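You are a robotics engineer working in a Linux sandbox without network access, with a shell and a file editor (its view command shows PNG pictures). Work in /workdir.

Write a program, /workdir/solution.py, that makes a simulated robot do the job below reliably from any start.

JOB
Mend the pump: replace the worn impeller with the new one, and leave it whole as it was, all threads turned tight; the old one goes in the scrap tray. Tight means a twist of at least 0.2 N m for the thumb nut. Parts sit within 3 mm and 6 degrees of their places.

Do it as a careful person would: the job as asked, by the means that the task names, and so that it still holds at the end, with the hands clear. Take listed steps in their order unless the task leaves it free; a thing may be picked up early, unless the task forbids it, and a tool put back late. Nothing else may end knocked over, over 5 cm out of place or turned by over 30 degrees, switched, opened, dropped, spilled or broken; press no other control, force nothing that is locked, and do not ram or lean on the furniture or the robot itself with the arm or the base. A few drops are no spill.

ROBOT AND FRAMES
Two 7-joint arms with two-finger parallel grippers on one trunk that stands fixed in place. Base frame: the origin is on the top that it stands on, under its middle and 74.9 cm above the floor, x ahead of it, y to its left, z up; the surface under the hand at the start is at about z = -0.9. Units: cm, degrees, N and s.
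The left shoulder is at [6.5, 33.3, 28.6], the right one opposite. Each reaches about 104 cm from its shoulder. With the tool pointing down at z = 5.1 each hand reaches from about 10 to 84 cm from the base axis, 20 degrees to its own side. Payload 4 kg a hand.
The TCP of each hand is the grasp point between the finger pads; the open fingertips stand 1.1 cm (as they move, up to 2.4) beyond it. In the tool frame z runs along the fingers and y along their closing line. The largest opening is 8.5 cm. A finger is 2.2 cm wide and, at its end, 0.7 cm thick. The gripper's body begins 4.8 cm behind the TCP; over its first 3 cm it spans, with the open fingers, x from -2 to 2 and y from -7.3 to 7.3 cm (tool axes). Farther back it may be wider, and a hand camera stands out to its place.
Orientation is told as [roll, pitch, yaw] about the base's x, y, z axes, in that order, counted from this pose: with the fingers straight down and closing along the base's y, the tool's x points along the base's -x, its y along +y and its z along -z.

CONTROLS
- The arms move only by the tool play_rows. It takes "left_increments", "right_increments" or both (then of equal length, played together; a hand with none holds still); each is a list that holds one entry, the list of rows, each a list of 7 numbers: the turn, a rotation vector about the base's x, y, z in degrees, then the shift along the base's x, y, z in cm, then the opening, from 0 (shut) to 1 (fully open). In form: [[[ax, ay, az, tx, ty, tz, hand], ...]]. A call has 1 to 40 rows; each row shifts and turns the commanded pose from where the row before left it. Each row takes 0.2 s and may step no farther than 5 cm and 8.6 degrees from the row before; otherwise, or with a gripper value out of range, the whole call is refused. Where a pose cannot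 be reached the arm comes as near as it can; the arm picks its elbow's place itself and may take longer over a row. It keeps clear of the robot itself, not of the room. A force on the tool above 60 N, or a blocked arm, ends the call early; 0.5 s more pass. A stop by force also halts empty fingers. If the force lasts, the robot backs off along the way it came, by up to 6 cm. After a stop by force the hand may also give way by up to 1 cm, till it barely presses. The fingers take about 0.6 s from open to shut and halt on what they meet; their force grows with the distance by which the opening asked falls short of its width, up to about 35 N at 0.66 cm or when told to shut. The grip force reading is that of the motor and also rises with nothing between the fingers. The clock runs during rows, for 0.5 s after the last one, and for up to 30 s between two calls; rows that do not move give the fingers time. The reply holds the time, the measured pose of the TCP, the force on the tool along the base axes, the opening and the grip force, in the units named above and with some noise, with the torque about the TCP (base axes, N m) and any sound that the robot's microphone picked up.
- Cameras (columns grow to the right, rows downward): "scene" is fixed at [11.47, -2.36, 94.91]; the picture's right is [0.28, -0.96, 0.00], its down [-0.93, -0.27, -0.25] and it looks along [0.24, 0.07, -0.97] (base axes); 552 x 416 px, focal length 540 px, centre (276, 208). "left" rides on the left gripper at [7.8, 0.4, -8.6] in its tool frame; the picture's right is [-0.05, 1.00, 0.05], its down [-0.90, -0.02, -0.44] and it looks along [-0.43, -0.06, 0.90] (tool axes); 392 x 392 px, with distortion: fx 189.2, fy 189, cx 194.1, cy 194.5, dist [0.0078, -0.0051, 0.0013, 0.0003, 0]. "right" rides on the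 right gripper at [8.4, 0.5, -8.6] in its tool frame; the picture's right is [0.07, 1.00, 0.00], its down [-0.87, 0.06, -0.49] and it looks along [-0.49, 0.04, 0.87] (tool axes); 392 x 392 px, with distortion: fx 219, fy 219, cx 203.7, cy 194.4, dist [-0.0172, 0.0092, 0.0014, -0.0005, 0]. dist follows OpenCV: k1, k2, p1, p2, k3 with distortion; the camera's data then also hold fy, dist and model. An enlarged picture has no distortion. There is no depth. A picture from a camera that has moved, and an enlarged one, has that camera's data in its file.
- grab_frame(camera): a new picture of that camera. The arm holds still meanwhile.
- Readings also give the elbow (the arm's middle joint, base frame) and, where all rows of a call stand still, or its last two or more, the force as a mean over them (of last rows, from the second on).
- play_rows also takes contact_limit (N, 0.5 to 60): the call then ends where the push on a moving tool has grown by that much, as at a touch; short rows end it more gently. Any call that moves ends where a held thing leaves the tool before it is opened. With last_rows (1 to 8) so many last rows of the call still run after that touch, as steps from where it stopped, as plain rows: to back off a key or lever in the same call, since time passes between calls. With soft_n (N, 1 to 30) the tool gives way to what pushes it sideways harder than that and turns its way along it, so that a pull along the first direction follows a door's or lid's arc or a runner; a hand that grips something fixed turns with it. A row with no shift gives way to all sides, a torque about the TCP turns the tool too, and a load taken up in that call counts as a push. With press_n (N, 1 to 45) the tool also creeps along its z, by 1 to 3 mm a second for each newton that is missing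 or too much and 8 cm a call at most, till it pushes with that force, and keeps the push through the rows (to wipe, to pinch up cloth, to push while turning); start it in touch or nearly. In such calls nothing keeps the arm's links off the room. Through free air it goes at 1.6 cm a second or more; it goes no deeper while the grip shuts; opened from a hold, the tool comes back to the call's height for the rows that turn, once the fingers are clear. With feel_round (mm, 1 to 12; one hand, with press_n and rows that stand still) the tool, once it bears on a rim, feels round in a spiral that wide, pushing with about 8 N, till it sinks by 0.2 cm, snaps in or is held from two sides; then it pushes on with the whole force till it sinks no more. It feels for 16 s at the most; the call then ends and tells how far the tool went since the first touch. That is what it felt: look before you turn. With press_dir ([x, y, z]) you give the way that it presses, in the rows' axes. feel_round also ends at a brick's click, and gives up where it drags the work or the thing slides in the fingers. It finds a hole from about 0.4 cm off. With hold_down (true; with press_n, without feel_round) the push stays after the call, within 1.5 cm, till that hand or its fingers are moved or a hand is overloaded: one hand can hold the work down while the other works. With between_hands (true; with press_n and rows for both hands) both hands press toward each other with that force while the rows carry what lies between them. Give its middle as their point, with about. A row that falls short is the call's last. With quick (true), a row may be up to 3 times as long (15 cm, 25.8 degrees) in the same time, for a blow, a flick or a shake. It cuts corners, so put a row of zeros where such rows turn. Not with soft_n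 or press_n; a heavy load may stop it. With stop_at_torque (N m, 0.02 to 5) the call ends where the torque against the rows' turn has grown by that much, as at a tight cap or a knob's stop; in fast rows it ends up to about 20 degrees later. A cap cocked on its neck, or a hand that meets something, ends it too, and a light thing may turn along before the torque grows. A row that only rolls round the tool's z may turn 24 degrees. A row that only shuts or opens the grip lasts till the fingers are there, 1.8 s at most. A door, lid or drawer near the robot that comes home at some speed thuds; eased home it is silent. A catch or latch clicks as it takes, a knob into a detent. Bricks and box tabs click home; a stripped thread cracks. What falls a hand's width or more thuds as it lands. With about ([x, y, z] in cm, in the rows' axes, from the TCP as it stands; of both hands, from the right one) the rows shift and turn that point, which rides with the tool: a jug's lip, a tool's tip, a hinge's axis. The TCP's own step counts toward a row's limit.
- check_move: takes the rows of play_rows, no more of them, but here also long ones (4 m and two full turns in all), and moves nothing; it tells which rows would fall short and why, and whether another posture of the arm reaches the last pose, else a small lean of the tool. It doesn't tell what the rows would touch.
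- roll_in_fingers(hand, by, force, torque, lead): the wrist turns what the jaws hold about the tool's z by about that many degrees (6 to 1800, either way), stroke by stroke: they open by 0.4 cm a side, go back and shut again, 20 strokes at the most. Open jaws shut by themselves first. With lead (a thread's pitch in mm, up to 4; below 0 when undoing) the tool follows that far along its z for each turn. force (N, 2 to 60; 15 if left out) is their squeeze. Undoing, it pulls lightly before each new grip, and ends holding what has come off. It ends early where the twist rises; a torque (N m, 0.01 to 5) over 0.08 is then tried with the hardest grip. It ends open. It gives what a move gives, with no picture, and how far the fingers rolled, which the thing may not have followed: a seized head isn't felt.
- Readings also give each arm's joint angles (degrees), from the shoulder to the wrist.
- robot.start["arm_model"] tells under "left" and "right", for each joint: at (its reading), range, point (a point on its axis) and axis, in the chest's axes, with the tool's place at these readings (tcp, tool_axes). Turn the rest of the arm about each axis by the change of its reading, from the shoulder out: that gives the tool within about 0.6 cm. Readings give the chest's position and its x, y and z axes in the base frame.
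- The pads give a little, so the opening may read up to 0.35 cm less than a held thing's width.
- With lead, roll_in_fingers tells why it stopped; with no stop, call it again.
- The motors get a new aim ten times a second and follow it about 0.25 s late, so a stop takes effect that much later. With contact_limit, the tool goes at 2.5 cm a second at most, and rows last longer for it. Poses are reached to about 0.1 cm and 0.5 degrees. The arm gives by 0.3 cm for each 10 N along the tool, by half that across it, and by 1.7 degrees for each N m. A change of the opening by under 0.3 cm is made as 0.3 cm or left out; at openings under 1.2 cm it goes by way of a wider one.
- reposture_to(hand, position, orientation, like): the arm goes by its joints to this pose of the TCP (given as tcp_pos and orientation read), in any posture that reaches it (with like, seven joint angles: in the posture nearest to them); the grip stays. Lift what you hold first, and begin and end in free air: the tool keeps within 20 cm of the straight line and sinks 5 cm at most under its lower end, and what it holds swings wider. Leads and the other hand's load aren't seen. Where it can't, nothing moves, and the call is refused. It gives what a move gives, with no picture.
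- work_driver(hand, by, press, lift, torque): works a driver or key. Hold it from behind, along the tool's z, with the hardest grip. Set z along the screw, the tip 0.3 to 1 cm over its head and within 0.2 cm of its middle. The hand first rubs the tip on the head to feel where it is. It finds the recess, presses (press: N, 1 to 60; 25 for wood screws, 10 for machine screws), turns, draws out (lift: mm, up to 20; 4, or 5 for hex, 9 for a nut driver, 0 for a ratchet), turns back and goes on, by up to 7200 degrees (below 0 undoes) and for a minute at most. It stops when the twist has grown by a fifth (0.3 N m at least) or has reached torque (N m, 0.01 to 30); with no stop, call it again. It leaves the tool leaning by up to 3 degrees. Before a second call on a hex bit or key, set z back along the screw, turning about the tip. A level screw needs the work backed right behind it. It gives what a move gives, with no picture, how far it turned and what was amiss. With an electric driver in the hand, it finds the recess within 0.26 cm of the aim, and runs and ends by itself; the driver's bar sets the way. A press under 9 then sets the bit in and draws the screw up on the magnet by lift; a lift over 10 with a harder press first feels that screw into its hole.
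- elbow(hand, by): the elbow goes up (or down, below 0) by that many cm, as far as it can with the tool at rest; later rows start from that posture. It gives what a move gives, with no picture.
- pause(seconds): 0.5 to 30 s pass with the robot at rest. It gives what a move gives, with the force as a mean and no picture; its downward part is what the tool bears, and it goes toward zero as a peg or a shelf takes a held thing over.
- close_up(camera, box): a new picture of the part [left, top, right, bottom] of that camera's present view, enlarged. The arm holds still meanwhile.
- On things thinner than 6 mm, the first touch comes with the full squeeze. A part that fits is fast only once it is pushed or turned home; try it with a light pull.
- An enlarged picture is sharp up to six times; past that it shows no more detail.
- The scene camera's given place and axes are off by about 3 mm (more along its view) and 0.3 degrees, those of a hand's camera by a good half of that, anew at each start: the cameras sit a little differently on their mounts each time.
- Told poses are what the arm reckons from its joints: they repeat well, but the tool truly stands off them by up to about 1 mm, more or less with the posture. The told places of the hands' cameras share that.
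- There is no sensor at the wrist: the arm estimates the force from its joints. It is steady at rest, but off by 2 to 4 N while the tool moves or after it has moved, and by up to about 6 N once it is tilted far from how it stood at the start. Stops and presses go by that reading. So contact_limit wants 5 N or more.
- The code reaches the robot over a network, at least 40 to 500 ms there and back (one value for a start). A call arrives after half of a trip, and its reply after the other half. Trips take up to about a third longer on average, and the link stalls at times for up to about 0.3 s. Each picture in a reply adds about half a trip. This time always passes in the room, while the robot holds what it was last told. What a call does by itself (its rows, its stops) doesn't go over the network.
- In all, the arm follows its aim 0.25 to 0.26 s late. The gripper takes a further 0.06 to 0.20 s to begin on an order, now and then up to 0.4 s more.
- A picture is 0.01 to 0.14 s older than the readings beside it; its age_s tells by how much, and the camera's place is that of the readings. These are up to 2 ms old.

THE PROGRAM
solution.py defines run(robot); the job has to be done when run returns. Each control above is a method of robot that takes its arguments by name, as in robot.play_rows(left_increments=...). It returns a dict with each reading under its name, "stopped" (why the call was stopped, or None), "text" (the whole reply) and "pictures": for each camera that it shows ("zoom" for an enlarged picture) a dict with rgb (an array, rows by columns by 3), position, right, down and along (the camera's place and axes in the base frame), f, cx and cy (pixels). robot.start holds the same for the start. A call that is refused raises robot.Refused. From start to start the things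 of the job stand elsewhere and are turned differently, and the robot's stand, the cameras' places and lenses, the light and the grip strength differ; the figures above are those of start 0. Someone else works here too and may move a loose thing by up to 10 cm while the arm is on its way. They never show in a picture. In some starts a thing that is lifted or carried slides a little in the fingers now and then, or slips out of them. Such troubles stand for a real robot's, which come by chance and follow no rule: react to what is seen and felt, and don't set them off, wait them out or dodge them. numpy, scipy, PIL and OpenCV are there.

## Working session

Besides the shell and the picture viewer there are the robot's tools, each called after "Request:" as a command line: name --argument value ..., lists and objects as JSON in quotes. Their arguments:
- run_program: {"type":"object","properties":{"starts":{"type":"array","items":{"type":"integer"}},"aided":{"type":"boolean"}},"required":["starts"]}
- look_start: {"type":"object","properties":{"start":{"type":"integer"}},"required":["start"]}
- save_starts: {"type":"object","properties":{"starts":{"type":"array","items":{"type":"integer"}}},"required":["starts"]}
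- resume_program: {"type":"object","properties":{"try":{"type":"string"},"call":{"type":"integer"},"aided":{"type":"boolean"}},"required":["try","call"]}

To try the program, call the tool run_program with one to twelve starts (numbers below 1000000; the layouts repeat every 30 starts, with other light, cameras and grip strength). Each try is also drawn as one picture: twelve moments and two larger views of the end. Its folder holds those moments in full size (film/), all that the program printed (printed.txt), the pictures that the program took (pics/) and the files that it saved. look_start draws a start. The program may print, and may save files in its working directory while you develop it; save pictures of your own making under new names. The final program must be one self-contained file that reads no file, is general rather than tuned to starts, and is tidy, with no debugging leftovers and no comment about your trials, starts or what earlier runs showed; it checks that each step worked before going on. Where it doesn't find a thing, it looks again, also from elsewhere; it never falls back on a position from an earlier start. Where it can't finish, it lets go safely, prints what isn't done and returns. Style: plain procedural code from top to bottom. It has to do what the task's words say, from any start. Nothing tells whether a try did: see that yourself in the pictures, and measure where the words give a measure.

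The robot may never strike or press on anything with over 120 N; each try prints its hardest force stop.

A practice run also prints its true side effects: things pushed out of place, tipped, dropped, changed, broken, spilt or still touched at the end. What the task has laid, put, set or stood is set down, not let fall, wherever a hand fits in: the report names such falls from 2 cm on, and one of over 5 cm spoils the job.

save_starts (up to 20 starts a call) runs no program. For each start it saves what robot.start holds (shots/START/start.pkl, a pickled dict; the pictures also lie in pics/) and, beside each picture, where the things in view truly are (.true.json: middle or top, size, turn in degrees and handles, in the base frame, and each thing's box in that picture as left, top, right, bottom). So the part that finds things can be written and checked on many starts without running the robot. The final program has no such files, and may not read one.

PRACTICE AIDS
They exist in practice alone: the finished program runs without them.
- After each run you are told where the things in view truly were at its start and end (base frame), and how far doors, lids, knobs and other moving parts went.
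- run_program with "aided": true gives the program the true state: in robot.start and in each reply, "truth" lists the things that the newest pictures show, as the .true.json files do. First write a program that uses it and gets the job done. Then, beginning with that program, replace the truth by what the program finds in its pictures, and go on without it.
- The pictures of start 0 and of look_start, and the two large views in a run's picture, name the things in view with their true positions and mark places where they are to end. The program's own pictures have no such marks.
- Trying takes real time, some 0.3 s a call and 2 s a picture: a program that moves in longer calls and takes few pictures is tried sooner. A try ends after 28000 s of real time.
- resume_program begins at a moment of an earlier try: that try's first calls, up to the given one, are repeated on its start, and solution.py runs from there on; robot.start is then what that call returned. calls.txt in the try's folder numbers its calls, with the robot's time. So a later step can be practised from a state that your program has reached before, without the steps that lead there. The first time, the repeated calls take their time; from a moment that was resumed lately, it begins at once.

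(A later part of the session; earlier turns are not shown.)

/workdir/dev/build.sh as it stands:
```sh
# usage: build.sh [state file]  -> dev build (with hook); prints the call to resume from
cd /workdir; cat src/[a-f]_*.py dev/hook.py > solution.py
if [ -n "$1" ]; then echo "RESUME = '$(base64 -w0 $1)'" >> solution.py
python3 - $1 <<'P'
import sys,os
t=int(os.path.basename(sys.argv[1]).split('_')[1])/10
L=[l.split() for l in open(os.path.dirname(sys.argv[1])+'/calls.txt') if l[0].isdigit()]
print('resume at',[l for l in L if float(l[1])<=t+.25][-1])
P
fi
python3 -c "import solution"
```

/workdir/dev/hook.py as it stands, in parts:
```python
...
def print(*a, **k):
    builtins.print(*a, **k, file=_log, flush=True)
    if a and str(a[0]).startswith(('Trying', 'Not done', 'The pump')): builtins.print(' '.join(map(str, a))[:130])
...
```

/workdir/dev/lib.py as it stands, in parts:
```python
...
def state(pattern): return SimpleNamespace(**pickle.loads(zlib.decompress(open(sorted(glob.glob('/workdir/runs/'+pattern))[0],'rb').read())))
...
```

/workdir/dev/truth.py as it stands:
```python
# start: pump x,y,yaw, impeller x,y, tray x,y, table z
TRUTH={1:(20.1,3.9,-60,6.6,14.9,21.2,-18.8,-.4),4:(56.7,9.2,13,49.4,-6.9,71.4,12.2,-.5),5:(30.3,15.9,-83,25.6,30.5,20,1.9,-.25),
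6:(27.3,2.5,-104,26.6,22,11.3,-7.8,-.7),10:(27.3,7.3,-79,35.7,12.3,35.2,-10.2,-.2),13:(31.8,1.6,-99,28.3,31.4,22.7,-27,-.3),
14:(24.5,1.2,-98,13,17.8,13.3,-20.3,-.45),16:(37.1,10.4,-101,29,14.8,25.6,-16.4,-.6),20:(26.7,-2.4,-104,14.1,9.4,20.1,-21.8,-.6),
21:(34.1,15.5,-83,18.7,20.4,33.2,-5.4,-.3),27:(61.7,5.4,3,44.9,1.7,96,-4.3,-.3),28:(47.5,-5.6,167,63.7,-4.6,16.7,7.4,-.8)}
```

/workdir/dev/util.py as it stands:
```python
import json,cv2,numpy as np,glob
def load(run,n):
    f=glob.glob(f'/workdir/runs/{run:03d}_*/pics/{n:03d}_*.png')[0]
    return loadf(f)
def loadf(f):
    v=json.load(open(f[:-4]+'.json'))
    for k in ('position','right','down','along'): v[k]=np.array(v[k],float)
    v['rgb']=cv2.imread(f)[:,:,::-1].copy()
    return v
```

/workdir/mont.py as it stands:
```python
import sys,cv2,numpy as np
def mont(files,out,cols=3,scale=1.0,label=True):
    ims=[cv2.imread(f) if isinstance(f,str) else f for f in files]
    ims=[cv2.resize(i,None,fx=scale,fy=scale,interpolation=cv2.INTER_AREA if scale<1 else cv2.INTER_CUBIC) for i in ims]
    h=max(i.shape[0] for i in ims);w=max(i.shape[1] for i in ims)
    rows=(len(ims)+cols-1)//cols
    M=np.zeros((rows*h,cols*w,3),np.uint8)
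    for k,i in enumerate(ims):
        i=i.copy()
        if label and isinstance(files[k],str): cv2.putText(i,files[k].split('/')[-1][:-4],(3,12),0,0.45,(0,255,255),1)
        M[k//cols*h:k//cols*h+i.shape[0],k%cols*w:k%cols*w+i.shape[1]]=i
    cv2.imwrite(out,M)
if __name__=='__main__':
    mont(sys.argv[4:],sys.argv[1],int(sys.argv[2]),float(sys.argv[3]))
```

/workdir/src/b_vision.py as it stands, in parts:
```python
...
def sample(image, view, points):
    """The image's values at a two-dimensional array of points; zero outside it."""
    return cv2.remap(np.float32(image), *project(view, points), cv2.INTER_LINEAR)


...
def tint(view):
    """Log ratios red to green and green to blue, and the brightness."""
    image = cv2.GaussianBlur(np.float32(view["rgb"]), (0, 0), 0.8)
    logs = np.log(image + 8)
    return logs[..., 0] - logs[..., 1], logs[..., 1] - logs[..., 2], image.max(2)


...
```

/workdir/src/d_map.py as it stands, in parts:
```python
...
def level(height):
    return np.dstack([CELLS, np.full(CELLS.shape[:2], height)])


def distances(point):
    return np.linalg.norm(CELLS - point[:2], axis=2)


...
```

Request:
run_program --starts '[31,33,46,58,69,70,71,72,73,74,75,77]'

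```text
start 31: the program ran to its end; ended at 1409 s after 751 calls; force stops 0; side effects: none; picture: runs/025_start31/film.png
truly, at the start (base frame, cm): impeller middle [6.6, 14.9, 0.7], turned 154.0 degrees; inlet ring middle [20.1, 3.9, 8.5], turned -60.0 degrees; pump cover middle [20.1, 3.9, 11.2], turned -60.0 degrees; thumb nut middle [16.9, 9.4, 9.6], turned -147.0 degrees; thumb nut middle [23.4, -1.7, 9.7], turned 120.0 degrees; scrap top [21.2, -18.8, 0.0], turned -47.0 degrees; linen spray can middle [44.3, -22.3, 9.4], turned -158.0 degrees; silk wash bottle middle [26.1, 44.6, 11.0], turned -126.0 degrees; leaflet middle [45.5, 9.9, 12.0], turned -73.0 degrees; scrap tray middle [21.2, -18.8, 1.0], turned -47.0 degrees
truly, at the end (base frame, cm): impeller middle [20.1, 3.9, 7.5], turned -121.0 degrees; inlet ring middle [20.2, 3.8, 8.5], turned -60.0 degrees; pump cover middle [20.1, 3.9, 11.2], turned -60.0 degrees; retaining cap middle [20.1, 3.9, 9.5], turned -59.0 degrees; thumb nut middle [16.9, 9.4, 9.6], turned -93.0 degrees; thumb nut middle [23.4, -1.7, 9.6], turned 14.0 degrees; worn impeller middle [21.5, -18.4, 1.1], turned -119.0 degrees; scrap top [21.2, -18.8, 0.0], turned -47.0 degrees; leaflet middle [45.5, 9.9, 12.0], turned -73.0 degrees; scrap tray middle [21.2, -18.8, 1.0], turned -47.0 degrees; linen spray can middle [44.3, -22.3, 9.4], turned -158.0 degrees
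The pump is mended.

start 33: the program ran to its end; ended at 1206 s after 673 calls; force stops 0; side effects: none; picture: runs/025_start33/film.png
truly, at the start (base frame, cm): impeller middle [42.4, 23.5, 0.3], turned 102.0 degrees; inlet ring middle [34.5, 12.5, 8.6], turned -88.0 degrees; pump cover middle [34.5, 12.5, 11.5], turned -88.0 degrees; thumb nut middle [34.3, 19.4, 9.8], turned -88.0 degrees; thumb nut middle [34.7, 5.6, 9.8], turned -88.0 degrees; scrap top [37.1, -7.4, -0.5], turned -179.0 degrees; scrap tray middle [37.1, -7.4, 0.6], turned -179.0 degrees; leaflet middle [67.2, 11.3, 11.8], turned -82.0 degrees; laundry detergent middle [68.2, 54.1, 13.4], turned 13.0 degrees
truly, at the end (base frame, cm): inlet ring middle [34.4, 12.5, 8.6], turned -88.0 degrees; pump cover middle [34.5, 12.5, 11.5], turned -88.0 degrees; retaining cap middle [34.5, 12.5, 9.6], turned -86.0 degrees; thumb nut middle [34.3, 19.4, 9.8], turned -121.0 degrees; thumb nut middle [34.7, 5.6, 9.8], turned -131.0 degrees; worn impeller middle [37.4, -7.3, 0.7], turned -150.0 degrees; scrap top [37.1, -7.4, -0.5], turned -179.0 degrees; scrap tray middle [37.1, -7.4, 0.6], turned -179.0 degrees; leaflet middle [67.2, 11.3, 11.8], turned -82.0 degrees
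The pump is mended.

start 46: the program ran to its end; ended at 1215 s after 651 calls; force stops 0; side effects: none; picture: runs/025_start46/film.png
truly, at the start (base frame, cm): impeller middle [29.0, 14.8, 0.6], turned -87.0 degrees; inlet ring middle [37.1, 10.4, 8.8], turned -101.0 degrees; pump cover middle [37.1, 10.4, 11.6], turned -101.0 degrees; thumb nut middle [38.4, 17.0, 9.9], turned -101.0 degrees; thumb nut middle [35.8, 3.8, 9.9], turned -101.0 degrees; scrap top [25.6, -16.4, -0.2], turned -102.0 degrees; leaflet middle [58.9, 6.7, 12.2], turned -119.0 degrees; small spray bottle middle [48.7, 38.5, 10.7], turned -164.0 degrees; scrap tray middle [25.6, -16.4, 1.0], turned -102.0 degrees
truly, at the end (base frame, cm): impeller middle [37.2, 10.4, 7.7], turned 19.0 degrees; pump cover middle [37.0, 10.4, 11.6], turned -101.0 degrees; retaining cap middle [37.1, 10.4, 9.8], turned -102.0 degrees; thumb nut middle [38.4, 17.0, 9.9], turned -124.0 degrees; thumb nut middle [35.8, 3.8, 9.9], turned -74.0 degrees; worn impeller middle [25.9, -16.3, 1.0], turned -60.0 degrees; scrap top [25.6, -16.4, -0.2], turned -102.0 degrees; leaflet middle [58.9, 6.7, 12.2], turned -119.0 degrees; scrap tray middle [25.6, -16.4, 1.0], turned -102.0 degrees; small spray bottle middle [48.7, 38.5, 10.7], turned -164.0 degrees
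The pump is mended.

start 58: the program ran to its end; ended at 1571 s after 717 calls; force stops 0; side effects: none; picture: runs/025_start58/film.png
truly, at the start (base frame, cm): impeller middle [63.7, -4.6, 0.3], turned 98.0 degrees; inlet ring middle [47.5, -5.6, 8.1], turned 167.0 degrees; pump cover middle [47.5, -5.6, 10.9], turned 167.0 degrees; thumb nut middle [53.7, -7.0, 9.2], turned 167.0 degrees; thumb nut middle [41.2, -4.2, 9.3], turned 119.0 degrees; scrap top [16.7, 7.4, -0.4], turned 138.0 degrees; leaflet middle [42.2, -30.7, 13.3], turned -175.0 degrees
truly, at the end (base frame, cm): impeller middle [47.5, -5.6, 7.2], turned 107.0 degrees; inlet ring middle [47.5, -5.6, 8.1], turned 174.0 degrees; pump cover middle [47.5, -5.7, 10.9], turned 167.0 degrees; thumb nut middle [53.7, -7.0, 9.2], turned 126.0 degrees; thumb nut middle [41.2, -4.2, 9.2], turned -111.0 degrees; worn impeller middle [15.2, 8.7, 0.8], turned 158.0 degrees; scrap top [16.7, 7.4, -0.4], turned 138.0 degrees; leaflet middle [42.2, -30.7, 13.3], turned -175.0 degrees; scrap tray middle [16.7, 7.4, 0.8], turned 138.0 degrees
Trying to fit the ring: the fingers didn't get the ring.
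The pump is mended.

start 69: the program ran to its end; ended at 2026 s after 886 calls; force stops 0; side effects: none; picture: runs/025_start69/film.png
truly, at the start (base frame, cm): impeller middle [24.0, 20.0, 1.1], turned 73.0 degrees; inlet ring middle [32.7, 10.6, 9.3], turned -78.0 degrees; pump cover middle [32.7, 10.6, 12.2], turned -78.0 degrees; thumb nut middle [31.2, 17.3, 10.5], turned 27.0 degrees; thumb nut middle [34.1, 4.0, 10.5], turned 52.0 degrees; scrap top [40.2, -5.2, 0.2], turned -93.0 degrees; silk wash bottle middle [34.5, 42.3, 11.3], turned 51.0 degrees; scrap tray middle [40.2, -5.2, 1.3], turned -93.0 degrees; leaflet middle [60.1, 9.7, 13.4], turned -78.0 degrees
truly, at the end (base frame, cm): impeller middle [32.7, 10.7, 8.3], turned 163.0 degrees; inlet ring middle [35.2, 29.2, 0.9], turned -90.0 degrees; pump cover middle [35.2, 29.2, 3.8], turned -90.0 degrees; retaining cap middle [32.7, 10.6, 10.3], turned -78.0 degrees; thumb nut middle [17.2, 5.8, 0.7], turned -167.0 degrees; thumb nut middle [19.9, -3.0, 0.7], turned -171.0 degrees; worn impeller middle [41.0, -5.3, 1.4], turned 150.0 degrees; scrap top [40.2, -5.2, 0.2], turned -93.0 degrees
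Trying to fit the ring: the ring isn't where it was.
Trying to fit the ring: the ring isn't found.
Trying to fit the ring: no hand gets a view there.
Not done: fit the ring; fit the cover; fit the second nut; fit the first nut.

start 70: the program ran to its end; ended at 1369 s after 761 calls; force stops 0; side effects: none; picture: runs/025_start70/film.png
truly, at the start (base frame, cm): impeller middle [35.7, 12.3, 0.9], turned -30.0 degrees; inlet ring middle [27.3, 7.3, 8.6], turned -79.0 degrees; pump cover middle [27.3, 7.3, 11.2], turned -79.0 degrees; thumb nut middle [26.1, 13.5, 9.7], turned 129.0 degrees; thumb nut middle [28.5, 1.2, 9.8], turned 160.0 degrees; scrap top [35.2, -10.2, 0.2], turned -74.0 degrees; leaflet middle [55.7, 3.4, 14.0], turned -81.0 degrees; scrap tray middle [35.2, -10.2, 1.3], turned -74.0 degrees; soap pads box middle [26.9, 28.7, 5.3], turned 170.0 degrees; washing powder box middle [51.6, 46.3, 11.6], turned -146.0 degrees
truly, at the end (base frame, cm): impeller middle [27.4, 7.3, 7.6], turned 42.0 degrees; inlet ring middle [27.4, 7.3, 8.6], turned -82.0 degrees; pump cover middle [27.3, 7.4, 11.2], turned -79.0 degrees; retaining cap middle [27.3, 7.3, 9.5], turned -82.0 degrees; thumb nut middle [26.1, 13.5, 9.6], turned -96.0 degrees; thumb nut middle [28.5, 1.2, 9.6], turned -64.0 degrees; worn impeller middle [35.9, -10.0, 1.3], turned -30.0 degrees; scrap top [35.2, -10.2, 0.2], turned -74.0 degrees; scrap tray middle [35.2, -10.2, 1.3], turned -74.0 degrees; leaflet middle [55.7, 3.4, 14.0], turned -81.0 degrees; soap pads box middle [26.9, 28.7, 5.3], turned 170.0 degrees; washing powder box middle [51.6, 46.3, 11.6], turned -146.0 degrees
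Trying to fit the cap: the fingers didn't get the cap.
The pump is mended.

start 71: the program ran to its end; ended at 739 s after 378 calls; force stops 0; side effects: none; picture: runs/025_start71/film.png
truly, at the start (base frame, cm): impeller middle [21.0, 7.2, 0.8], turned 167.0 degrees; inlet ring middle [27.8, 16.2, 9.4], turned -79.0 degrees; pump cover middle [27.8, 16.2, 12.4], turned -79.0 degrees; retaining cap middle [27.8, 16.2, 10.5], turned -79.0 degrees; thumb nut middle [26.4, 23.1, 10.6], turned -79.0 degrees; thumb nut middle [29.2, 9.2, 10.6], turned 6.0 degrees; worn impeller middle [27.8, 16.2, 8.3], turned -79.0 degrees; scrap top [36.3, -14.7, -0.1], turned -78.0 degrees; hair mousse can middle [33.4, 37.6, 9.0], turned 129.0 degrees; leaflet middle [58.6, 30.6, 13.9], turned -75.0 degrees; silk wash bottle middle [59.0, -5.0, 11.0], turned -164.0 degrees; scrap tray middle [36.3, -14.7, 1.0], turned -78.0 degrees
truly, at the end (base frame, cm): impeller middle [21.0, 7.2, 0.8], turned 167.0 degrees; inlet ring middle [36.0, 1.0, 0.7], turned -120.0 degrees; pump cover middle [28.0, 57.0, 2.8], turned -30.0 degrees; retaining cap middle [38.0, 25.1, 0.4], turned -90.0 degrees; thumb nut middle [42.1, 6.9, 0.4], turned 157.0 degrees; thumb nut middle [23.0, -2.9, 0.4], turned 143.0 degrees; worn impeller middle [16.9, 0.0, 0.8], turned -60.0 degrees; scrap top [36.3, -14.7, -0.1], turned -78.0 degrees; scrap tray middle [36.3, -14.7, 1.0], turned -78.0 degrees
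Trying to take off the worn impeller: the scrap tray isn't seen.
Trying to take off the worn impeller: the scrap tray isn't seen.
Trying to take off the worn impeller: the scrap tray isn't seen.
Not done: take off the worn impeller; fit the new impeller; fit the cap; fit the ring; fit the cover; fit the second nut; fit the

start 72: the program ran to its end; ended at 757 s after 401 calls; force stops 0; side effects: none; picture: runs/025_start72/film.png
truly, at the start (base frame, cm): impeller middle [14.1, 20.8, 1.1], turned 133.0 degrees; inlet ring middle [25.7, 2.6, 9.3], turned -82.0 degrees; pump cover middle [25.7, 2.5, 12.1], turned -82.0 degrees; retaining cap middle [25.7, 2.6, 10.3], turned -82.0 degrees; thumb nut middle [24.8, 9.2, 10.5], turned 176.0 degrees; thumb nut middle [26.6, -4.1, 10.4], turned -82.0 degrees; worn impeller middle [25.7, 2.6, 8.2], turned -82.0 degrees; scrap top [23.3, -13.5, 0.3], turned 166.0 degrees; silk wash bottle middle [36.1, 19.0, 11.3], turned -68.0 degrees; leaflet middle [58.5, -4.7, 12.2], turned -63.0 degrees; scrap tray middle [23.3, -13.5, 1.5], turned 166.0 degrees
truly, at the end (base frame, cm): impeller middle [14.5, 26.8, 1.1], turned 135.0 degrees; inlet ring middle [35.0, 37.9, 0.9], turned -60.0 degrees; pump cover middle [49.0, 28.9, 2.9], turned -60.0 degrees; retaining cap middle [35.9, -3.0, 0.7], turned -90.0 degrees; thumb nut middle [11.9, -6.1, 0.7], turned 109.0 degrees; thumb nut middle [39.0, -9.9, 0.7], turned 84.0 degrees; worn impeller middle [23.8, -14.0, 1.5], turned -90.0 degrees; scrap top [23.3, -13.5, 0.3], turned 166.0 degrees; silk wash bottle middle [36.1, 19.0, 11.3], turned -68.0 degrees
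Trying to fit the new impeller: the fingers didn't get the new impeller.
Trying to fit the new impeller: the fingers met something on their way to the new impeller.
Trying to fit the new impeller: the right arm fell short.
Not done: fit the new impeller; fit the cap; fit the ring; fit the cover; fit the second nut; fit the first nut.

start 73: the program ran to its end; ended at 1160 s after 624 calls; force stops 0; side effects: none; picture: runs/025_start73/film.png
truly, at the start (base frame, cm): impeller middle [28.3, 31.4, 0.9], turned 115.0 degrees; inlet ring middle [31.8, 1.6, 8.9], turned -99.0 degrees; pump cover middle [31.8, 1.6, 11.7], turned -99.0 degrees; retaining cap middle [31.8, 1.6, 9.9], turned -99.0 degrees; thumb nut middle [32.9, 8.2, 10.1], turned 27.0 degrees; thumb nut middle [30.8, -4.9, 10.0], turned -99.0 degrees; worn impeller middle [31.8, 1.6, 7.9], turned -99.0 degrees; scrap top [22.7, -27.0, 0.1], turned -94.0 degrees; leaflet middle [59.4, -8.3, 13.9], turned -111.0 degrees
truly, at the end (base frame, cm): impeller middle [31.9, 1.7, 7.9], turned 140.0 degrees; inlet ring middle [31.9, 1.7, 8.9], turned -99.0 degrees; pump cover middle [31.9, 1.6, 11.7], turned -99.0 degrees; retaining cap middle [31.8, 1.6, 9.9], turned -99.0 degrees; thumb nut middle [32.9, 8.2, 10.0], turned -113.0 degrees; thumb nut middle [30.8, -4.9, 10.0], turned -152.0 degrees; worn impeller middle [23.2, -27.1, 1.2], turned 150.0 degrees; scrap top [22.7, -27.0, 0.1], turned -94.0 degrees; leaflet middle [59.4, -8.3, 13.9], turned -111.0 degrees; scrap tray middle [22.7, -27.0, 1.1], turned -94.0 degrees
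The pump is mended.

start 74: the program ran to its end; ended at 638 s after 340 calls; force stops 0; side effects: none; picture: runs/025_start74/film.png
truly, at the start (base frame, cm): impeller middle [13.0, 17.8, 0.8], turned -12.0 degrees; inlet ring middle [24.5, 1.2, 9.5], turned -98.0 degrees; pump cover middle [24.5, 1.2, 12.5], turned -98.0 degrees; retaining cap middle [24.5, 1.2, 10.6], turned -98.0 degrees; thumb nut middle [25.5, 8.3, 10.7], turned -98.0 degrees; thumb nut middle [23.5, -5.9, 10.7], turned 131.0 degrees; worn impeller middle [24.5, 1.2, 8.4], turned -98.0 degrees; scrap top [13.3, -20.3, 0.0], turned -80.0 degrees; leaflet middle [48.4, -4.1, 12.5], turned -107.0 degrees; washing powder box middle [55.3, 37.4, 11.3], turned -127.0 degrees
truly, at the end (base frame, cm): impeller middle [13.0, 17.8, 0.8], turned -12.0 degrees; inlet ring middle [23.9, -20.1, 0.7], turned -180.0 degrees; pump cover middle [41.1, -38.0, 2.8], turned -120.0 degrees; retaining cap middle [24.5, 1.2, 10.6], turned -98.0 degrees; thumb nut middle [34.9, 12.1, 0.4], turned -72.0 degrees; thumb nut middle [12.9, 9.2, 0.4], turned -74.0 degrees; worn impeller middle [24.5, 1.2, 8.4], turned -98.0 degrees; scrap top [13.3, -20.3, 0.0], turned -80.0 degrees; washing powder box middle [55.3, 37.4, 11.3], turned -127.0 degrees
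Trying to take off the ring: the right arm fell short.
Trying to take off the ring: the right arm fell short.
Trying to take off the ring: the right arm fell short.
Not done: take off the ring; take off the cap; take off the worn impeller; fit the new impeller; fit the cap; fit the ring; fit th
Trying to set the part down: the right arm fell short.

start 75: the program ran to its end; ended at 1455 s after 774 calls; force stops 0; side effects: none; picture: runs/025_start75/film.png
truly, at the start (base frame, cm): impeller middle [23.7, 22.3, 1.1], turned 139.0 degrees; inlet ring middle [31.5, 8.5, 9.5], turned -95.0 degrees; pump cover middle [31.5, 8.5, 12.5], turned -95.0 degrees; thumb nut middle [32.2, 15.5, 10.7], turned -95.0 degrees; thumb nut middle [30.9, 1.6, 10.7], turned -95.0 degrees; scrap top [31.3, -7.8, 0.2], turned -33.0 degrees; scrap tray middle [31.3, -7.8, 1.4], turned -33.0 degrees; leaflet middle [60.9, 15.9, 14.0], turned -85.0 degrees
truly, at the end (base frame, cm): impeller middle [31.6, 8.5, 8.4], turned 85.0 degrees; inlet ring middle [31.6, 8.5, 9.5], turned -96.0 degrees; pump cover middle [31.5, 8.5, 12.5], turned -95.0 degrees; retaining cap middle [31.5, 8.5, 10.6], turned -96.0 degrees; thumb nut middle [32.2, 15.5, 10.7], turned -125.0 degrees; thumb nut middle [30.9, 1.6, 10.7], turned -135.0 degrees; worn impeller middle [29.4, -7.1, 1.5], turned -121.0 degrees; scrap top [31.3, -7.9, 0.2], turned -33.0 degrees; scrap tray middle [31.3, -7.9, 1.4], turned -33.0 degrees; leaflet middle [60.9, 15.9, 14.0], turned -85.0 degrees
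The pump is mended.

start 77: the program ran to its end; ended at 1100 s after 635 calls; force stops 0; side effects: none; picture: runs/025_start77/film.png
truly, at the start (base frame, cm): impeller middle [25.3, -3.9, 0.9], turned -35.0 degrees; inlet ring middle [35.3, -0.4, 9.0], turned -95.0 degrees; pump cover middle [35.3, -0.4, 11.9], turned -95.0 degrees; retaining cap middle [35.3, -0.4, 10.0], turned -95.0 degrees; thumb nut middle [35.9, 6.2, 10.3], turned 6.0 degrees; thumb nut middle [34.7, -7.1, 10.1], turned -95.0 degrees; worn impeller middle [35.3, -0.4, 8.0], turned -95.0 degrees; scrap top [36.9, -28.2, 0.1], turned -119.0 degrees; hair mousse can middle [46.7, 23.8, 9.2], turned 62.0 degrees; scrap tray middle [36.9, -28.2, 1.3], turned -119.0 degrees; leaflet middle [65.7, -7.0, 12.7], turned -89.0 degrees; laundry detergent middle [47.9, -54.7, 14.0], turned -8.0 degrees; small spray bottle middle [66.7, 29.6, 10.9], turned -107.0 degrees
truly, at the end (base frame, cm): impeller middle [35.3, -0.4, 8.0], turned -35.0 degrees; inlet ring middle [35.2, -0.4, 9.0], turned -95.0 degrees; pump cover middle [35.3, -0.4, 11.9], turned -95.0 degrees; retaining cap middle [35.3, -0.4, 10.0], turned -97.0 degrees; thumb nut middle [35.9, 6.2, 10.1], turned 9.0 degrees; thumb nut middle [34.7, -7.1, 10.1], turned -90.0 degrees; worn impeller middle [37.0, -28.3, 1.3], turned 180.0 degrees; scrap top [36.9, -28.2, 0.1], turned -119.0 degrees; scrap tray middle [36.9, -28.2, 1.3], turned -119.0 degrees; leaflet middle [65.7, -7.0, 12.7], turned -89.0 degrees; hair mousse can middle [46.7, 23.8, 9.2], turned 62.0 degrees
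The pump is mended.
```

```bash
cd /workdir; echo 58; grep -n -A8 "^ring > pump" runs/025_start58/log.txt | head -9 | cut -c1-330; echo 70; grep -A8 "^cap > pump" runs/025_start70/log.txt | head -8| cut -c1-300; echo 69; grep -A3 "^cover > table" runs/025_start69/log.txt | cut -c1-400; grep -A1 "^ring > pump" runs/025_start69/log.txt | cut -c1-300; echo 71;  grep -A3 "^worn imp" runs/025_start71/log.txt | cut -c1-350 | head -8; echo 72; grep -A30 "^new imp" runs/025_start72/log.txt | cut -c1-250; echo 74; grep -A1 "^cover > t" runs/025_start74/log.txt | cut -c1-350
```

```text
58
14:ring > pump right 0.17 0.00 t 820; look table (-0.02 -0.00) 1.20; Trying to fit the ring: the fingers didn't get the ring.
15-cand (73.19 -6.40 -0.38) 16.51 0.49 0.52; cand (73.12 -6.39 -0.20) 16.52 0.51 0.53; cand (73.19 -6.40 -0.37) 16.63 0.49 0.53; cand (73.00 -6.37 0.03) 16.12 0.49 0.52; cand (73.00 -6.48 1.18) 26.58 0.47 0.51; cand (72.36 -6.41 -0.07) 20.97 0.52 0.46; 
16-tile (71.02 -13.93 0.15) 0.52; cand (53.70 -21.19 1.52) 45.47 0.15 0.89; cand (59.94 -18.95 0.96) 49.23 0.19 0.93; cand (54.57 -21.48 1.09) 48.51 0.18 0.94; cand (54.37 -21.40 0.43) 26.48 0.22 0.89; cand (54.26 -20.96 -0.09) 15.89 0.17 0.85; cand (54.56 -21.30 0.77) 32.76 0.20 0.89; 
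17-tile (59.02 -13.93 0.15) 0.52; cand (64.31 -25.07 1.26) 39.89 0.10 0.66; cand (63.53 -34.14 1.19) 36.04 0.08 0.41; cand (64.14 -25.52 0.82) 41.46 0.07 0.69; cand (63.19 -33.93 1.09) 28.98 0.08 0.43; cand (62.80 -29.80 1.08) 30.86 0.03 0.49; cand (63.15 -33.92 0.79) 19.10 0.09 0.44; 
18-tile (71.02 -25.93 0.15) 0.52; cand (73.67 -6.02 -0.65) 0.12 0.96 0.76; cand (73.66 -6.01 -0.63) 0.10 0.96 0.78; cand (73.67 -6.02 -0.64) 0.14 0.96 0.78; cand (73.67 -6.01 0.89) 179.63 0.54 0.75; cand (73.66 -6.00 -0.62) 0.16 0.96 0.76; cand (73.67 -6.02 -0.64) 0.08 0.96 0.76; 
19-tile (71.02 -1.93 0.15) 0.96; cand (73.76 -6.09 -0.78) 0.43 0.97 0.50; cand (73.33 -5.86 1.78) 159.50 0.52 0.44; 
20-found table (73.76 -6.09 -0.78) 0.43 0.97; 
21:ring > pump None inf None t 897; 
22-ring > table left 1.23 20.00 t 897; look table (-0.07 0.00) 1.23; learn (0.01 0.00 0.00) 1.00 1.26; hold (-0.03 0.00 -0.00) 1.22 | (-0.03 0.01 0.01) 0.27 1.24 ; rests 0.07; look table (-0.00 -0.03) 1.12; 
70
cap > pump left 1.48 0.00 t 670; look table (-0.05 -0.02) 1.07; Trying to fit the cap: the fingers didn't get the cap.
cand (9.87 2.19 -0.17) 0.32 0.82 0.59; cand (9.84 2.20 -0.18) 0.55 0.82 0.60; cand (9.85 2.19 -0.17) 0.61 0.82 0.59; cand (9.86 2.20 -0.17) 0.18 0.82 0.60; cand (9.86 2.19 -0.17) 0.52 0.82 0.59; cand (9.84 2.20 -0.18) 0.54 0.82 0.59; 
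tile (16.00 2.03 0.81) 0.82; cand (9.89 2.23 -0.27) 0.15 0.76 0.98; cand (9.88 2.23 1.06) 179.52 0.51 0.96; 
found table (9.89 2.23 -0.27) 0.15 0.76; 
cap > pump right 19.68 0.00 t 714; look table (-0.01 -0.02) 1.05; learn (-0.19 -0.01 0.02) 1.02 0.90; hold (-0.19 -0.01 -0.00) 0.80 | (-0.23 -0.02 0.05) 0.57 0.84 ; enter 0.47 of 0.84; seated -0.13 snap 1.40; top 0.01; look pump (0.00 -0.00) 0.94; 
ring > pump right 0.87 0.00 t 760; look table (0.01 0.01) 1.18; learn (0.03 -0.02 -0.00) 1.00 1.08; hold (0.04 -0.00 0.00) 0.99 | (0.04 -0.01 0.01) 0.34 1.00 ; enter 0.01 of 0.64; seated 0.01 snap 0.20; top -0.00; look pump (0.03 0.02) 1.05; 
cover > pump right 0.11 0.00 t 793; look table (-0.03 0.01) 0.99; learn (-0.01 0.04 0.00) 1.00 0.81; hold (-0.02 0.02 0.00) 0.76 | (-0.02 0.02 -0.04) 0.26 0.77 ; enter -0.02 of 1.54; seated -0.02 snap 2.60; top -0.00; look pump (-0.05 0.05) 0.82; 
second nut > pump right 0.97 0.00 t 829; look table (-0.02 0.01) 0.91; learn (-0.02 -0.01 0.00) 1.00 0.87; hold (-0.02 0.00 0.00) 0.85 | (0.02 -0.00 -0.03) 0.67 0.86 ; enter 0.61 of 1.04; seated 0.61 snap 0.40; 
69
cover > table left 0.04 0.00 t 526; look pump (-0.20 -0.05) 0.78; learn (0.01 -0.05 -0.07) 0.98 0.78; hold (-0.02 -0.04 -0.00) 0.78 | (0.06 -0.05 -0.09) 0.37 0.94 SLID; rests 1.10; top 0.76; look table (0.01 0.14) 1.00; 
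cap > table left 0.01 0.00 t 579; look pump (-0.19 -0.06) 1.09; learn (0.02 -0.02 -0.01) 0.99 0.89; hold (0.00 -0.03 -0.00) 0.92 | (0.04 -0.02 -0.07) 0.83 1.00 SLID; rests 0.01; look table (-0.05 -0.02) 1.17; 
worn impeller > tray left 1.34 0.00 t 622; look pump (-0.21 -0.04) 0.73; learn (0.01 0.05 -0.02) 0.99 0.54; tray (40.70 -5.20) (39.80 -5.30); hold (0.08 -0.01 0.00) 0.82 | (0.09 -0.00 -0.03) 0.85 0.85 ; rests -0.06; look lost (0.01 -0.01) 1.03; 
new impeller > pump right 2.01 0.00 t 677; look table (0.05 0.03) 0.91; learn (0.07 0.04 -0.00) 1.00 0.84; hold (0.08 0.02 -0.00) 0.82 | (0.11 0.02 -0.05) 0.22 0.85 ; enter 2.69 of 3.37; seated -0.04  36.10; top -0.02; look pump (0.00 0.04) 0.75; 
71
worn impeller > tray left 0.53 0.00 t 664; look pump (-0.07 -0.01) 0.71; learn (0.11 -0.00 -0.03) 0.98 0.40; tray (37.60 -14.10) (37.10 -17.30); Trying to take off the worn impeller: the scrap tray isn't seen.
Trying to take off the worn impeller: the scrap tray isn't seen.
Trying to take off the worn impeller: the scrap tray isn't seen.
Not done: take off the worn impeller; fit the new impeller; fit the cap; fit the ring; fit the cover; fit the second nut; fit the first nut.
72
new impeller > pump right 2.04 0.00 t 636; look table (-0.21 -0.07) 0.94; Trying to fit the new impeller: the fingers didn't get the new impeller.
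cand (14.42 26.96 -0.20) 0.67 0.90 0.85; cand (14.43 26.96 -0.19) 0.68 0.90 0.85; cand (14.43 26.96 -0.19) 0.64 0.90 0.85; cand (14.42 26.96 -0.20) 0.66 0.90 0.85; cand (14.42 26.96 -0.19) 0.67 0.90 0.85; cand (14.42 26.96 -0.19) 0.69 0.90 0.85; 
tile (14.12 20.81 0.94) 0.90; cand (14.45 26.92 -0.24) 0.66 0.79 0.82; cand (14.47 26.91 2.13) 174.87 0.45 0.73; 
found table (14.45 26.92 -0.24) 0.66 0.79; 
new impeller > pump right 18.51 0.00 t 693; look table (-0.06 0.00) 0.97; Trying to fit the new impeller: the fingers met something on their way to the new impeller.
cand (14.46 26.88 -0.19) 0.53 0.90 0.95; cand (14.45 26.89 -0.20) 0.53 0.90 0.95; cand (14.46 26.88 -0.19) 0.55 0.90 0.95; cand (14.46 26.88 -0.19) 0.52 0.90 0.95; cand (14.45 26.89 -0.19) 0.54 0.90 0.95; cand (14.46 26.88 -0.18) 0.51 0.90 0.95; 
tile (14.39 26.93 0.94) 0.90; cand (14.40 26.93 -0.26) 0.88 0.80 0.81; cand (14.44 26.90 2.13) 175.04 0.46 0.71; 
found table (14.40 26.93 -0.26) 0.88 0.80; 
new impeller > pump right 25.80 0.00 t 741; Trying to fit the new impeller: the right arm fell short.
Not done: fit the new impeller; fit the cap; fit the ring; fit the cover; fit the second nut; fit the first nut.
74
cover > table right 0.05 0.00 t 537; look pump (0.02 -0.01) 0.93; learn (-0.10 0.01 0.01) 1.00 0.86; hold (-0.11 -0.00 -0.00) 1.02 | (-0.09 -0.01 -0.00) 0.29 1.04 ; rests 0.01; top 0.00; look table (0.08 0.05) 1.18; 
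ring > table right 0.00 0.00 t 588; look pump (-0.01 -0.00) 1.17; learn (0.01 0.01 -0.01) 0.99 1.09; Trying to take off the ring: the right arm fell short.
```

```bash
cd /workdir && head -4 runs/025_start69/log.txt | cut -c1-200; python3 - <<'E'
import json,glob
print({(tuple(t['size']),) for f in glob.glob('/workdir/shots/*/pics/*.true.json') for t in json.load(open(f))['things'] if t['name'] in('scrap tray',)})
print([t for t in json.load(open('/workdir/shots/0/pics/000_scene.true.json'))['things'] if 'scrap' in t['name']])
exec(open('dev/lib.py').read())
key=lambda f:int(os.path.basename(f).split('_')[0])
P=lambda k:[f for f in sorted(glob.glob(f'runs/025_start{k}/pics/*.png'),key=key) if 'zoom' not in f]
ims=[P(71)[-2],P(71)[-1],P(75)[-2],sorted(glob.glob('runs/025_start72/film/*'))[-1],sorted(glob.glob('runs/025_start74/film/*'))[-1]]
R=lambda f,h:(lambda im:cv2.resize(im,(int(im.shape[1]*h/im.shape[0]),h)))(cv2.imread(f))
a=np.hstack([R(f,330) for f in ims[:3]]); b=np.hstack([R(f,330) for f in ims[3:]])
b=cv2.resize(b,(a.shape[1],int(330*a.shape[1]/b.shape[1])))
cv2.imwrite('/tmp/m.png',np.vstack([a,b]))
E
```

```text
cal left [3.2524e+01 1.0679e+01 9.0230e+00 2.8000e-02 1.7800e-01 9.8900e-01] [0.027] [0.4 0.4 0.6 0.4] 0.78
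cal [ 0.028  0.178 -0.04 ] [32.524 10.679 -0.252] 1.0707 -77.4
cal right [32.735 10.659  9.579 -0.161  0.286  1.001] [0.074] [-0.2 -0.2 -0.1 -0.1] 0.66
cal [-0.161  0.286  0.343] [32.735 10.659 -0.08 ] 1.0718 -77.5
{((12.2, 10.3, 3.2),), ((13.6, 10.6, 2.9),), ((13.8, 11.0, 3.0),), ((13.9, 11.8, 2.8),), ((13.4, 11.7, 2.9),), ((12.6, 10.5, 3.0),), ((14.0, 10.2, 2.8),), ((12.4, 10.4, 3.0),), ((13.5, 10.7, 3.2),), ((12.8, 11.5, 2.9),), ((12.0, 11.8, 3.1),), ((12.7, 11.1, 2.9),), ((12.3, 11.4, 2.8),), ((14.0, 10.6, 3.2),), ((12.5, 10.2, 2.9),), ((13.8, 11.3, 3.0),), ((13.4, 10.8, 2.9),), ((12.0, 10.3, 2.8),), ((13.0, 11.5, 3.1),), ((13.9, 10.9, 3.1),), ((13.0, 10.7, 3.2),), ((13.6, 10.4, 3.0),), ((13.6, 11.8, 3.2),), ((12.6, 11.2, 3.1),), ((13.7, 11.4, 2.9),)}
[{'name': 'scrap', 'top': [38.2, -11.3, -0.5], 'size': [11.5, 9.7], 'yaw': 29.0}, {'name': 'scrap tray', 'centre': [38.2, -11.3, 0.5], 'size': [12.0, 10.3, 2.8], 'yaw': 29.0, 'tilt': 0, 'foot_top_z': [-0.9, 1.9], 'box': [330, 177, 402, 254]}]
```

View /tmp/m.png

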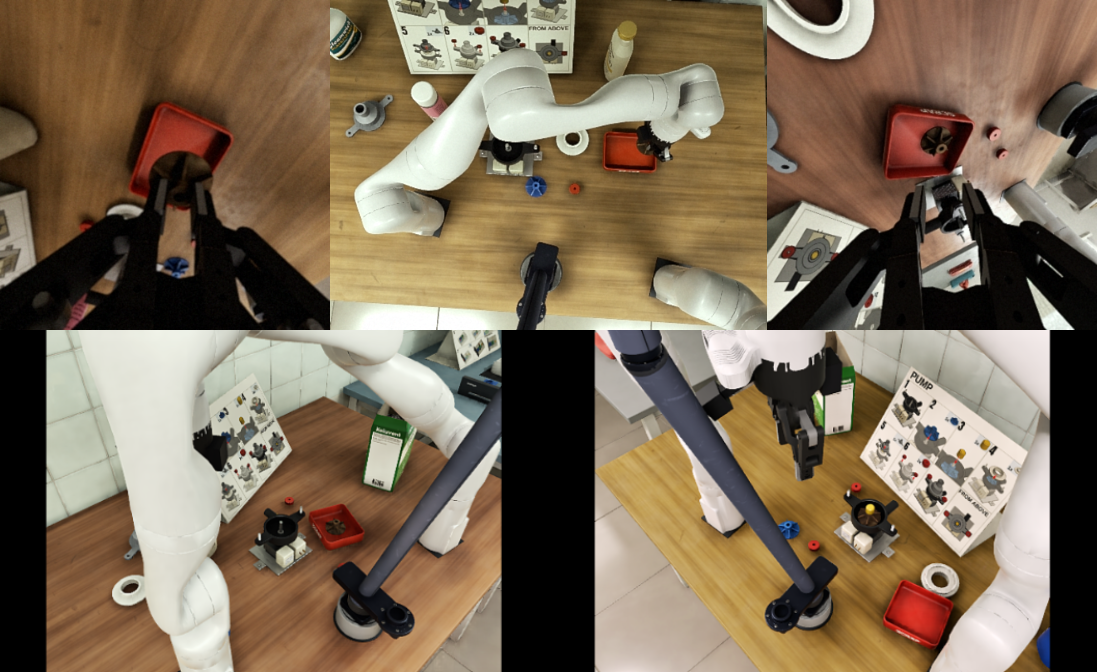

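```bash
cd /workdir && python3 - <<'E'
exec(open('dev/lib.py').read())
key=lambda f:int(os.path.basename(f).split('_')[0])
for d in sorted(glob.glob('runs/025_*'))+[f'runs/020_start{k}' for k in (32,34,35,36,37,38,51,57)]:
    j=state(d[5:]+'/state_*take_off_firstnut.bin')
    P=[f for f in sorted(glob.glob(f'{d}/pics/*.png'),key=key) if 'zoom' not in f][:12]
    s=d[-2:]
    for cam in ('scene','left','right'):
        T=[];R=[]
        for f in P:
            if cam not in f: continue
            v=loadf(f); t=np.dstack(tint(v))
            a=sample(t,v,level(0))[j.bare&(distances(j.pump)<30)]; T.append(a[a[:,2]>45])
            a=sample(t,v,level(0))[distances(j.tray)<3.5]; R.append(a[a[:,2]>45])
        T,R=np.median(np.vstack(T),0),np.median(np.vstack(R),0) if len(np.vstack(R)) else np.zeros(3)
        s+=' | %.2f %.2f > %.2f %.2f'%(*T[:2],*R[:2])
    print(s)
E
ls runs/025_start74/state*ring* runs/025_start72/state*newimp*; sh dev/build.sh runs/025_start74/state_*take_off_ring.bin 2>/dev/null | head -1
```

```text
31 | 0.30 0.31 > 1.19 0.18 | 0.24 0.19 > 0.65 0.04 | 0.31 0.30 > 1.01 0.20
33 | 0.20 0.53 > 1.44 -0.01 | 0.23 0.56 > 1.54 -0.06 | 0.17 0.41 > 1.30 0.12
46 | 0.32 0.16 > 1.14 -0.07 | 0.33 0.30 > 1.01 0.20 | 0.35 0.32 > 0.94 0.11
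58 | 0.45 0.35 > 1.49 0.12 | 0.49 0.18 > 1.54 -0.15 | 0.32 0.21 > 0.84 0.10
69 | 0.16 0.35 > 1.09 0.22 | 0.30 0.30 > 1.07 0.18 | 0.13 0.27 > 1.00 0.15
70 | 0.23 0.82 > 1.35 0.34 | 0.23 0.76 > 1.21 0.19 | 0.26 0.70 > 1.32 0.09
71 | 0.22 0.52 > 1.05 0.80 | 0.33 0.48 > 1.19 0.48 | 0.22 0.43 > 0.97 0.49
72 | 0.34 0.39 > 1.26 0.43 | 0.32 0.27 > 1.11 0.16 | 0.33 0.29 > 0.98 0.19
73 | 0.34 0.27 > 1.39 0.46 | 0.34 0.31 > 1.38 0.41 | 0.24 0.28 > 1.14 0.40
74 | 0.32 0.73 > 1.38 0.24 | 0.31 0.61 > 0.95 0.02 | 0.18 0.56 > 0.78 0.14
75 | 0.36 0.18 > 1.20 0.14 | 0.31 0.24 > 1.04 0.22 | 0.31 0.20 > 0.93 0.30
77 | 0.32 0.94 > 1.52 0.45 | 0.26 0.75 > 1.31 0.15 | 0.29 0.76 > 1.40 0.12
32 | 0.48 0.63 > 1.34 0.74 | 0.51 0.48 > 1.32 0.25 | 0.40 0.47 > 1.09 0.46
34 | 0.24 0.68 > 1.15 0.68 | 0.24 0.47 > 0.67 0.10 | 0.35 0.81 > 1.48 0.54
35 | 0.19 0.59 > 1.43 0.10 | 0.24 0.44 > 0.95 -0.15 | 0.20 0.34 > 0.97 -0.17
36 | 0.25 0.57 > 1.25 -0.05 | 0.27 0.66 > 0.80 -0.08 | 0.27 0.46 > 0.93 -0.13
37 | 0.38 0.62 > 1.27 0.39 | 0.37 0.64 > 1.30 0.52 | 0.32 0.53 > 1.22 0.59
38 | 0.44 0.10 > 1.25 -0.02 | 0.33 0.02 > 1.12 -0.15 | 0.42 0.06 > 1.17 0.08
51 | 0.28 0.77 > 1.58 -0.05 | 0.24 0.54 > 1.31 -0.10 | 0.32 0.57 > 1.54 -0.19
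57 | 0.25 0.76 > 1.14 0.27 | 0.23 0.59 > 0.83 0.12 | 0.32 0.76 > 1.09 0.16
runs/025_start72/state_06361_put_on_newimpeller.bin
runs/025_start72/state_06652_put_on_newimpeller.bin
runs/025_start72/state_07140_put_on_newimpeller.bin
runs/025_start74/state_05889_take_off_ring.bin
runs/025_start74/state_06177_take_off_ring.bin
runs/025_start74/state_06227_take_off_ring.bin
resume at ['316', '588.9', 's', 'play_rows']
```

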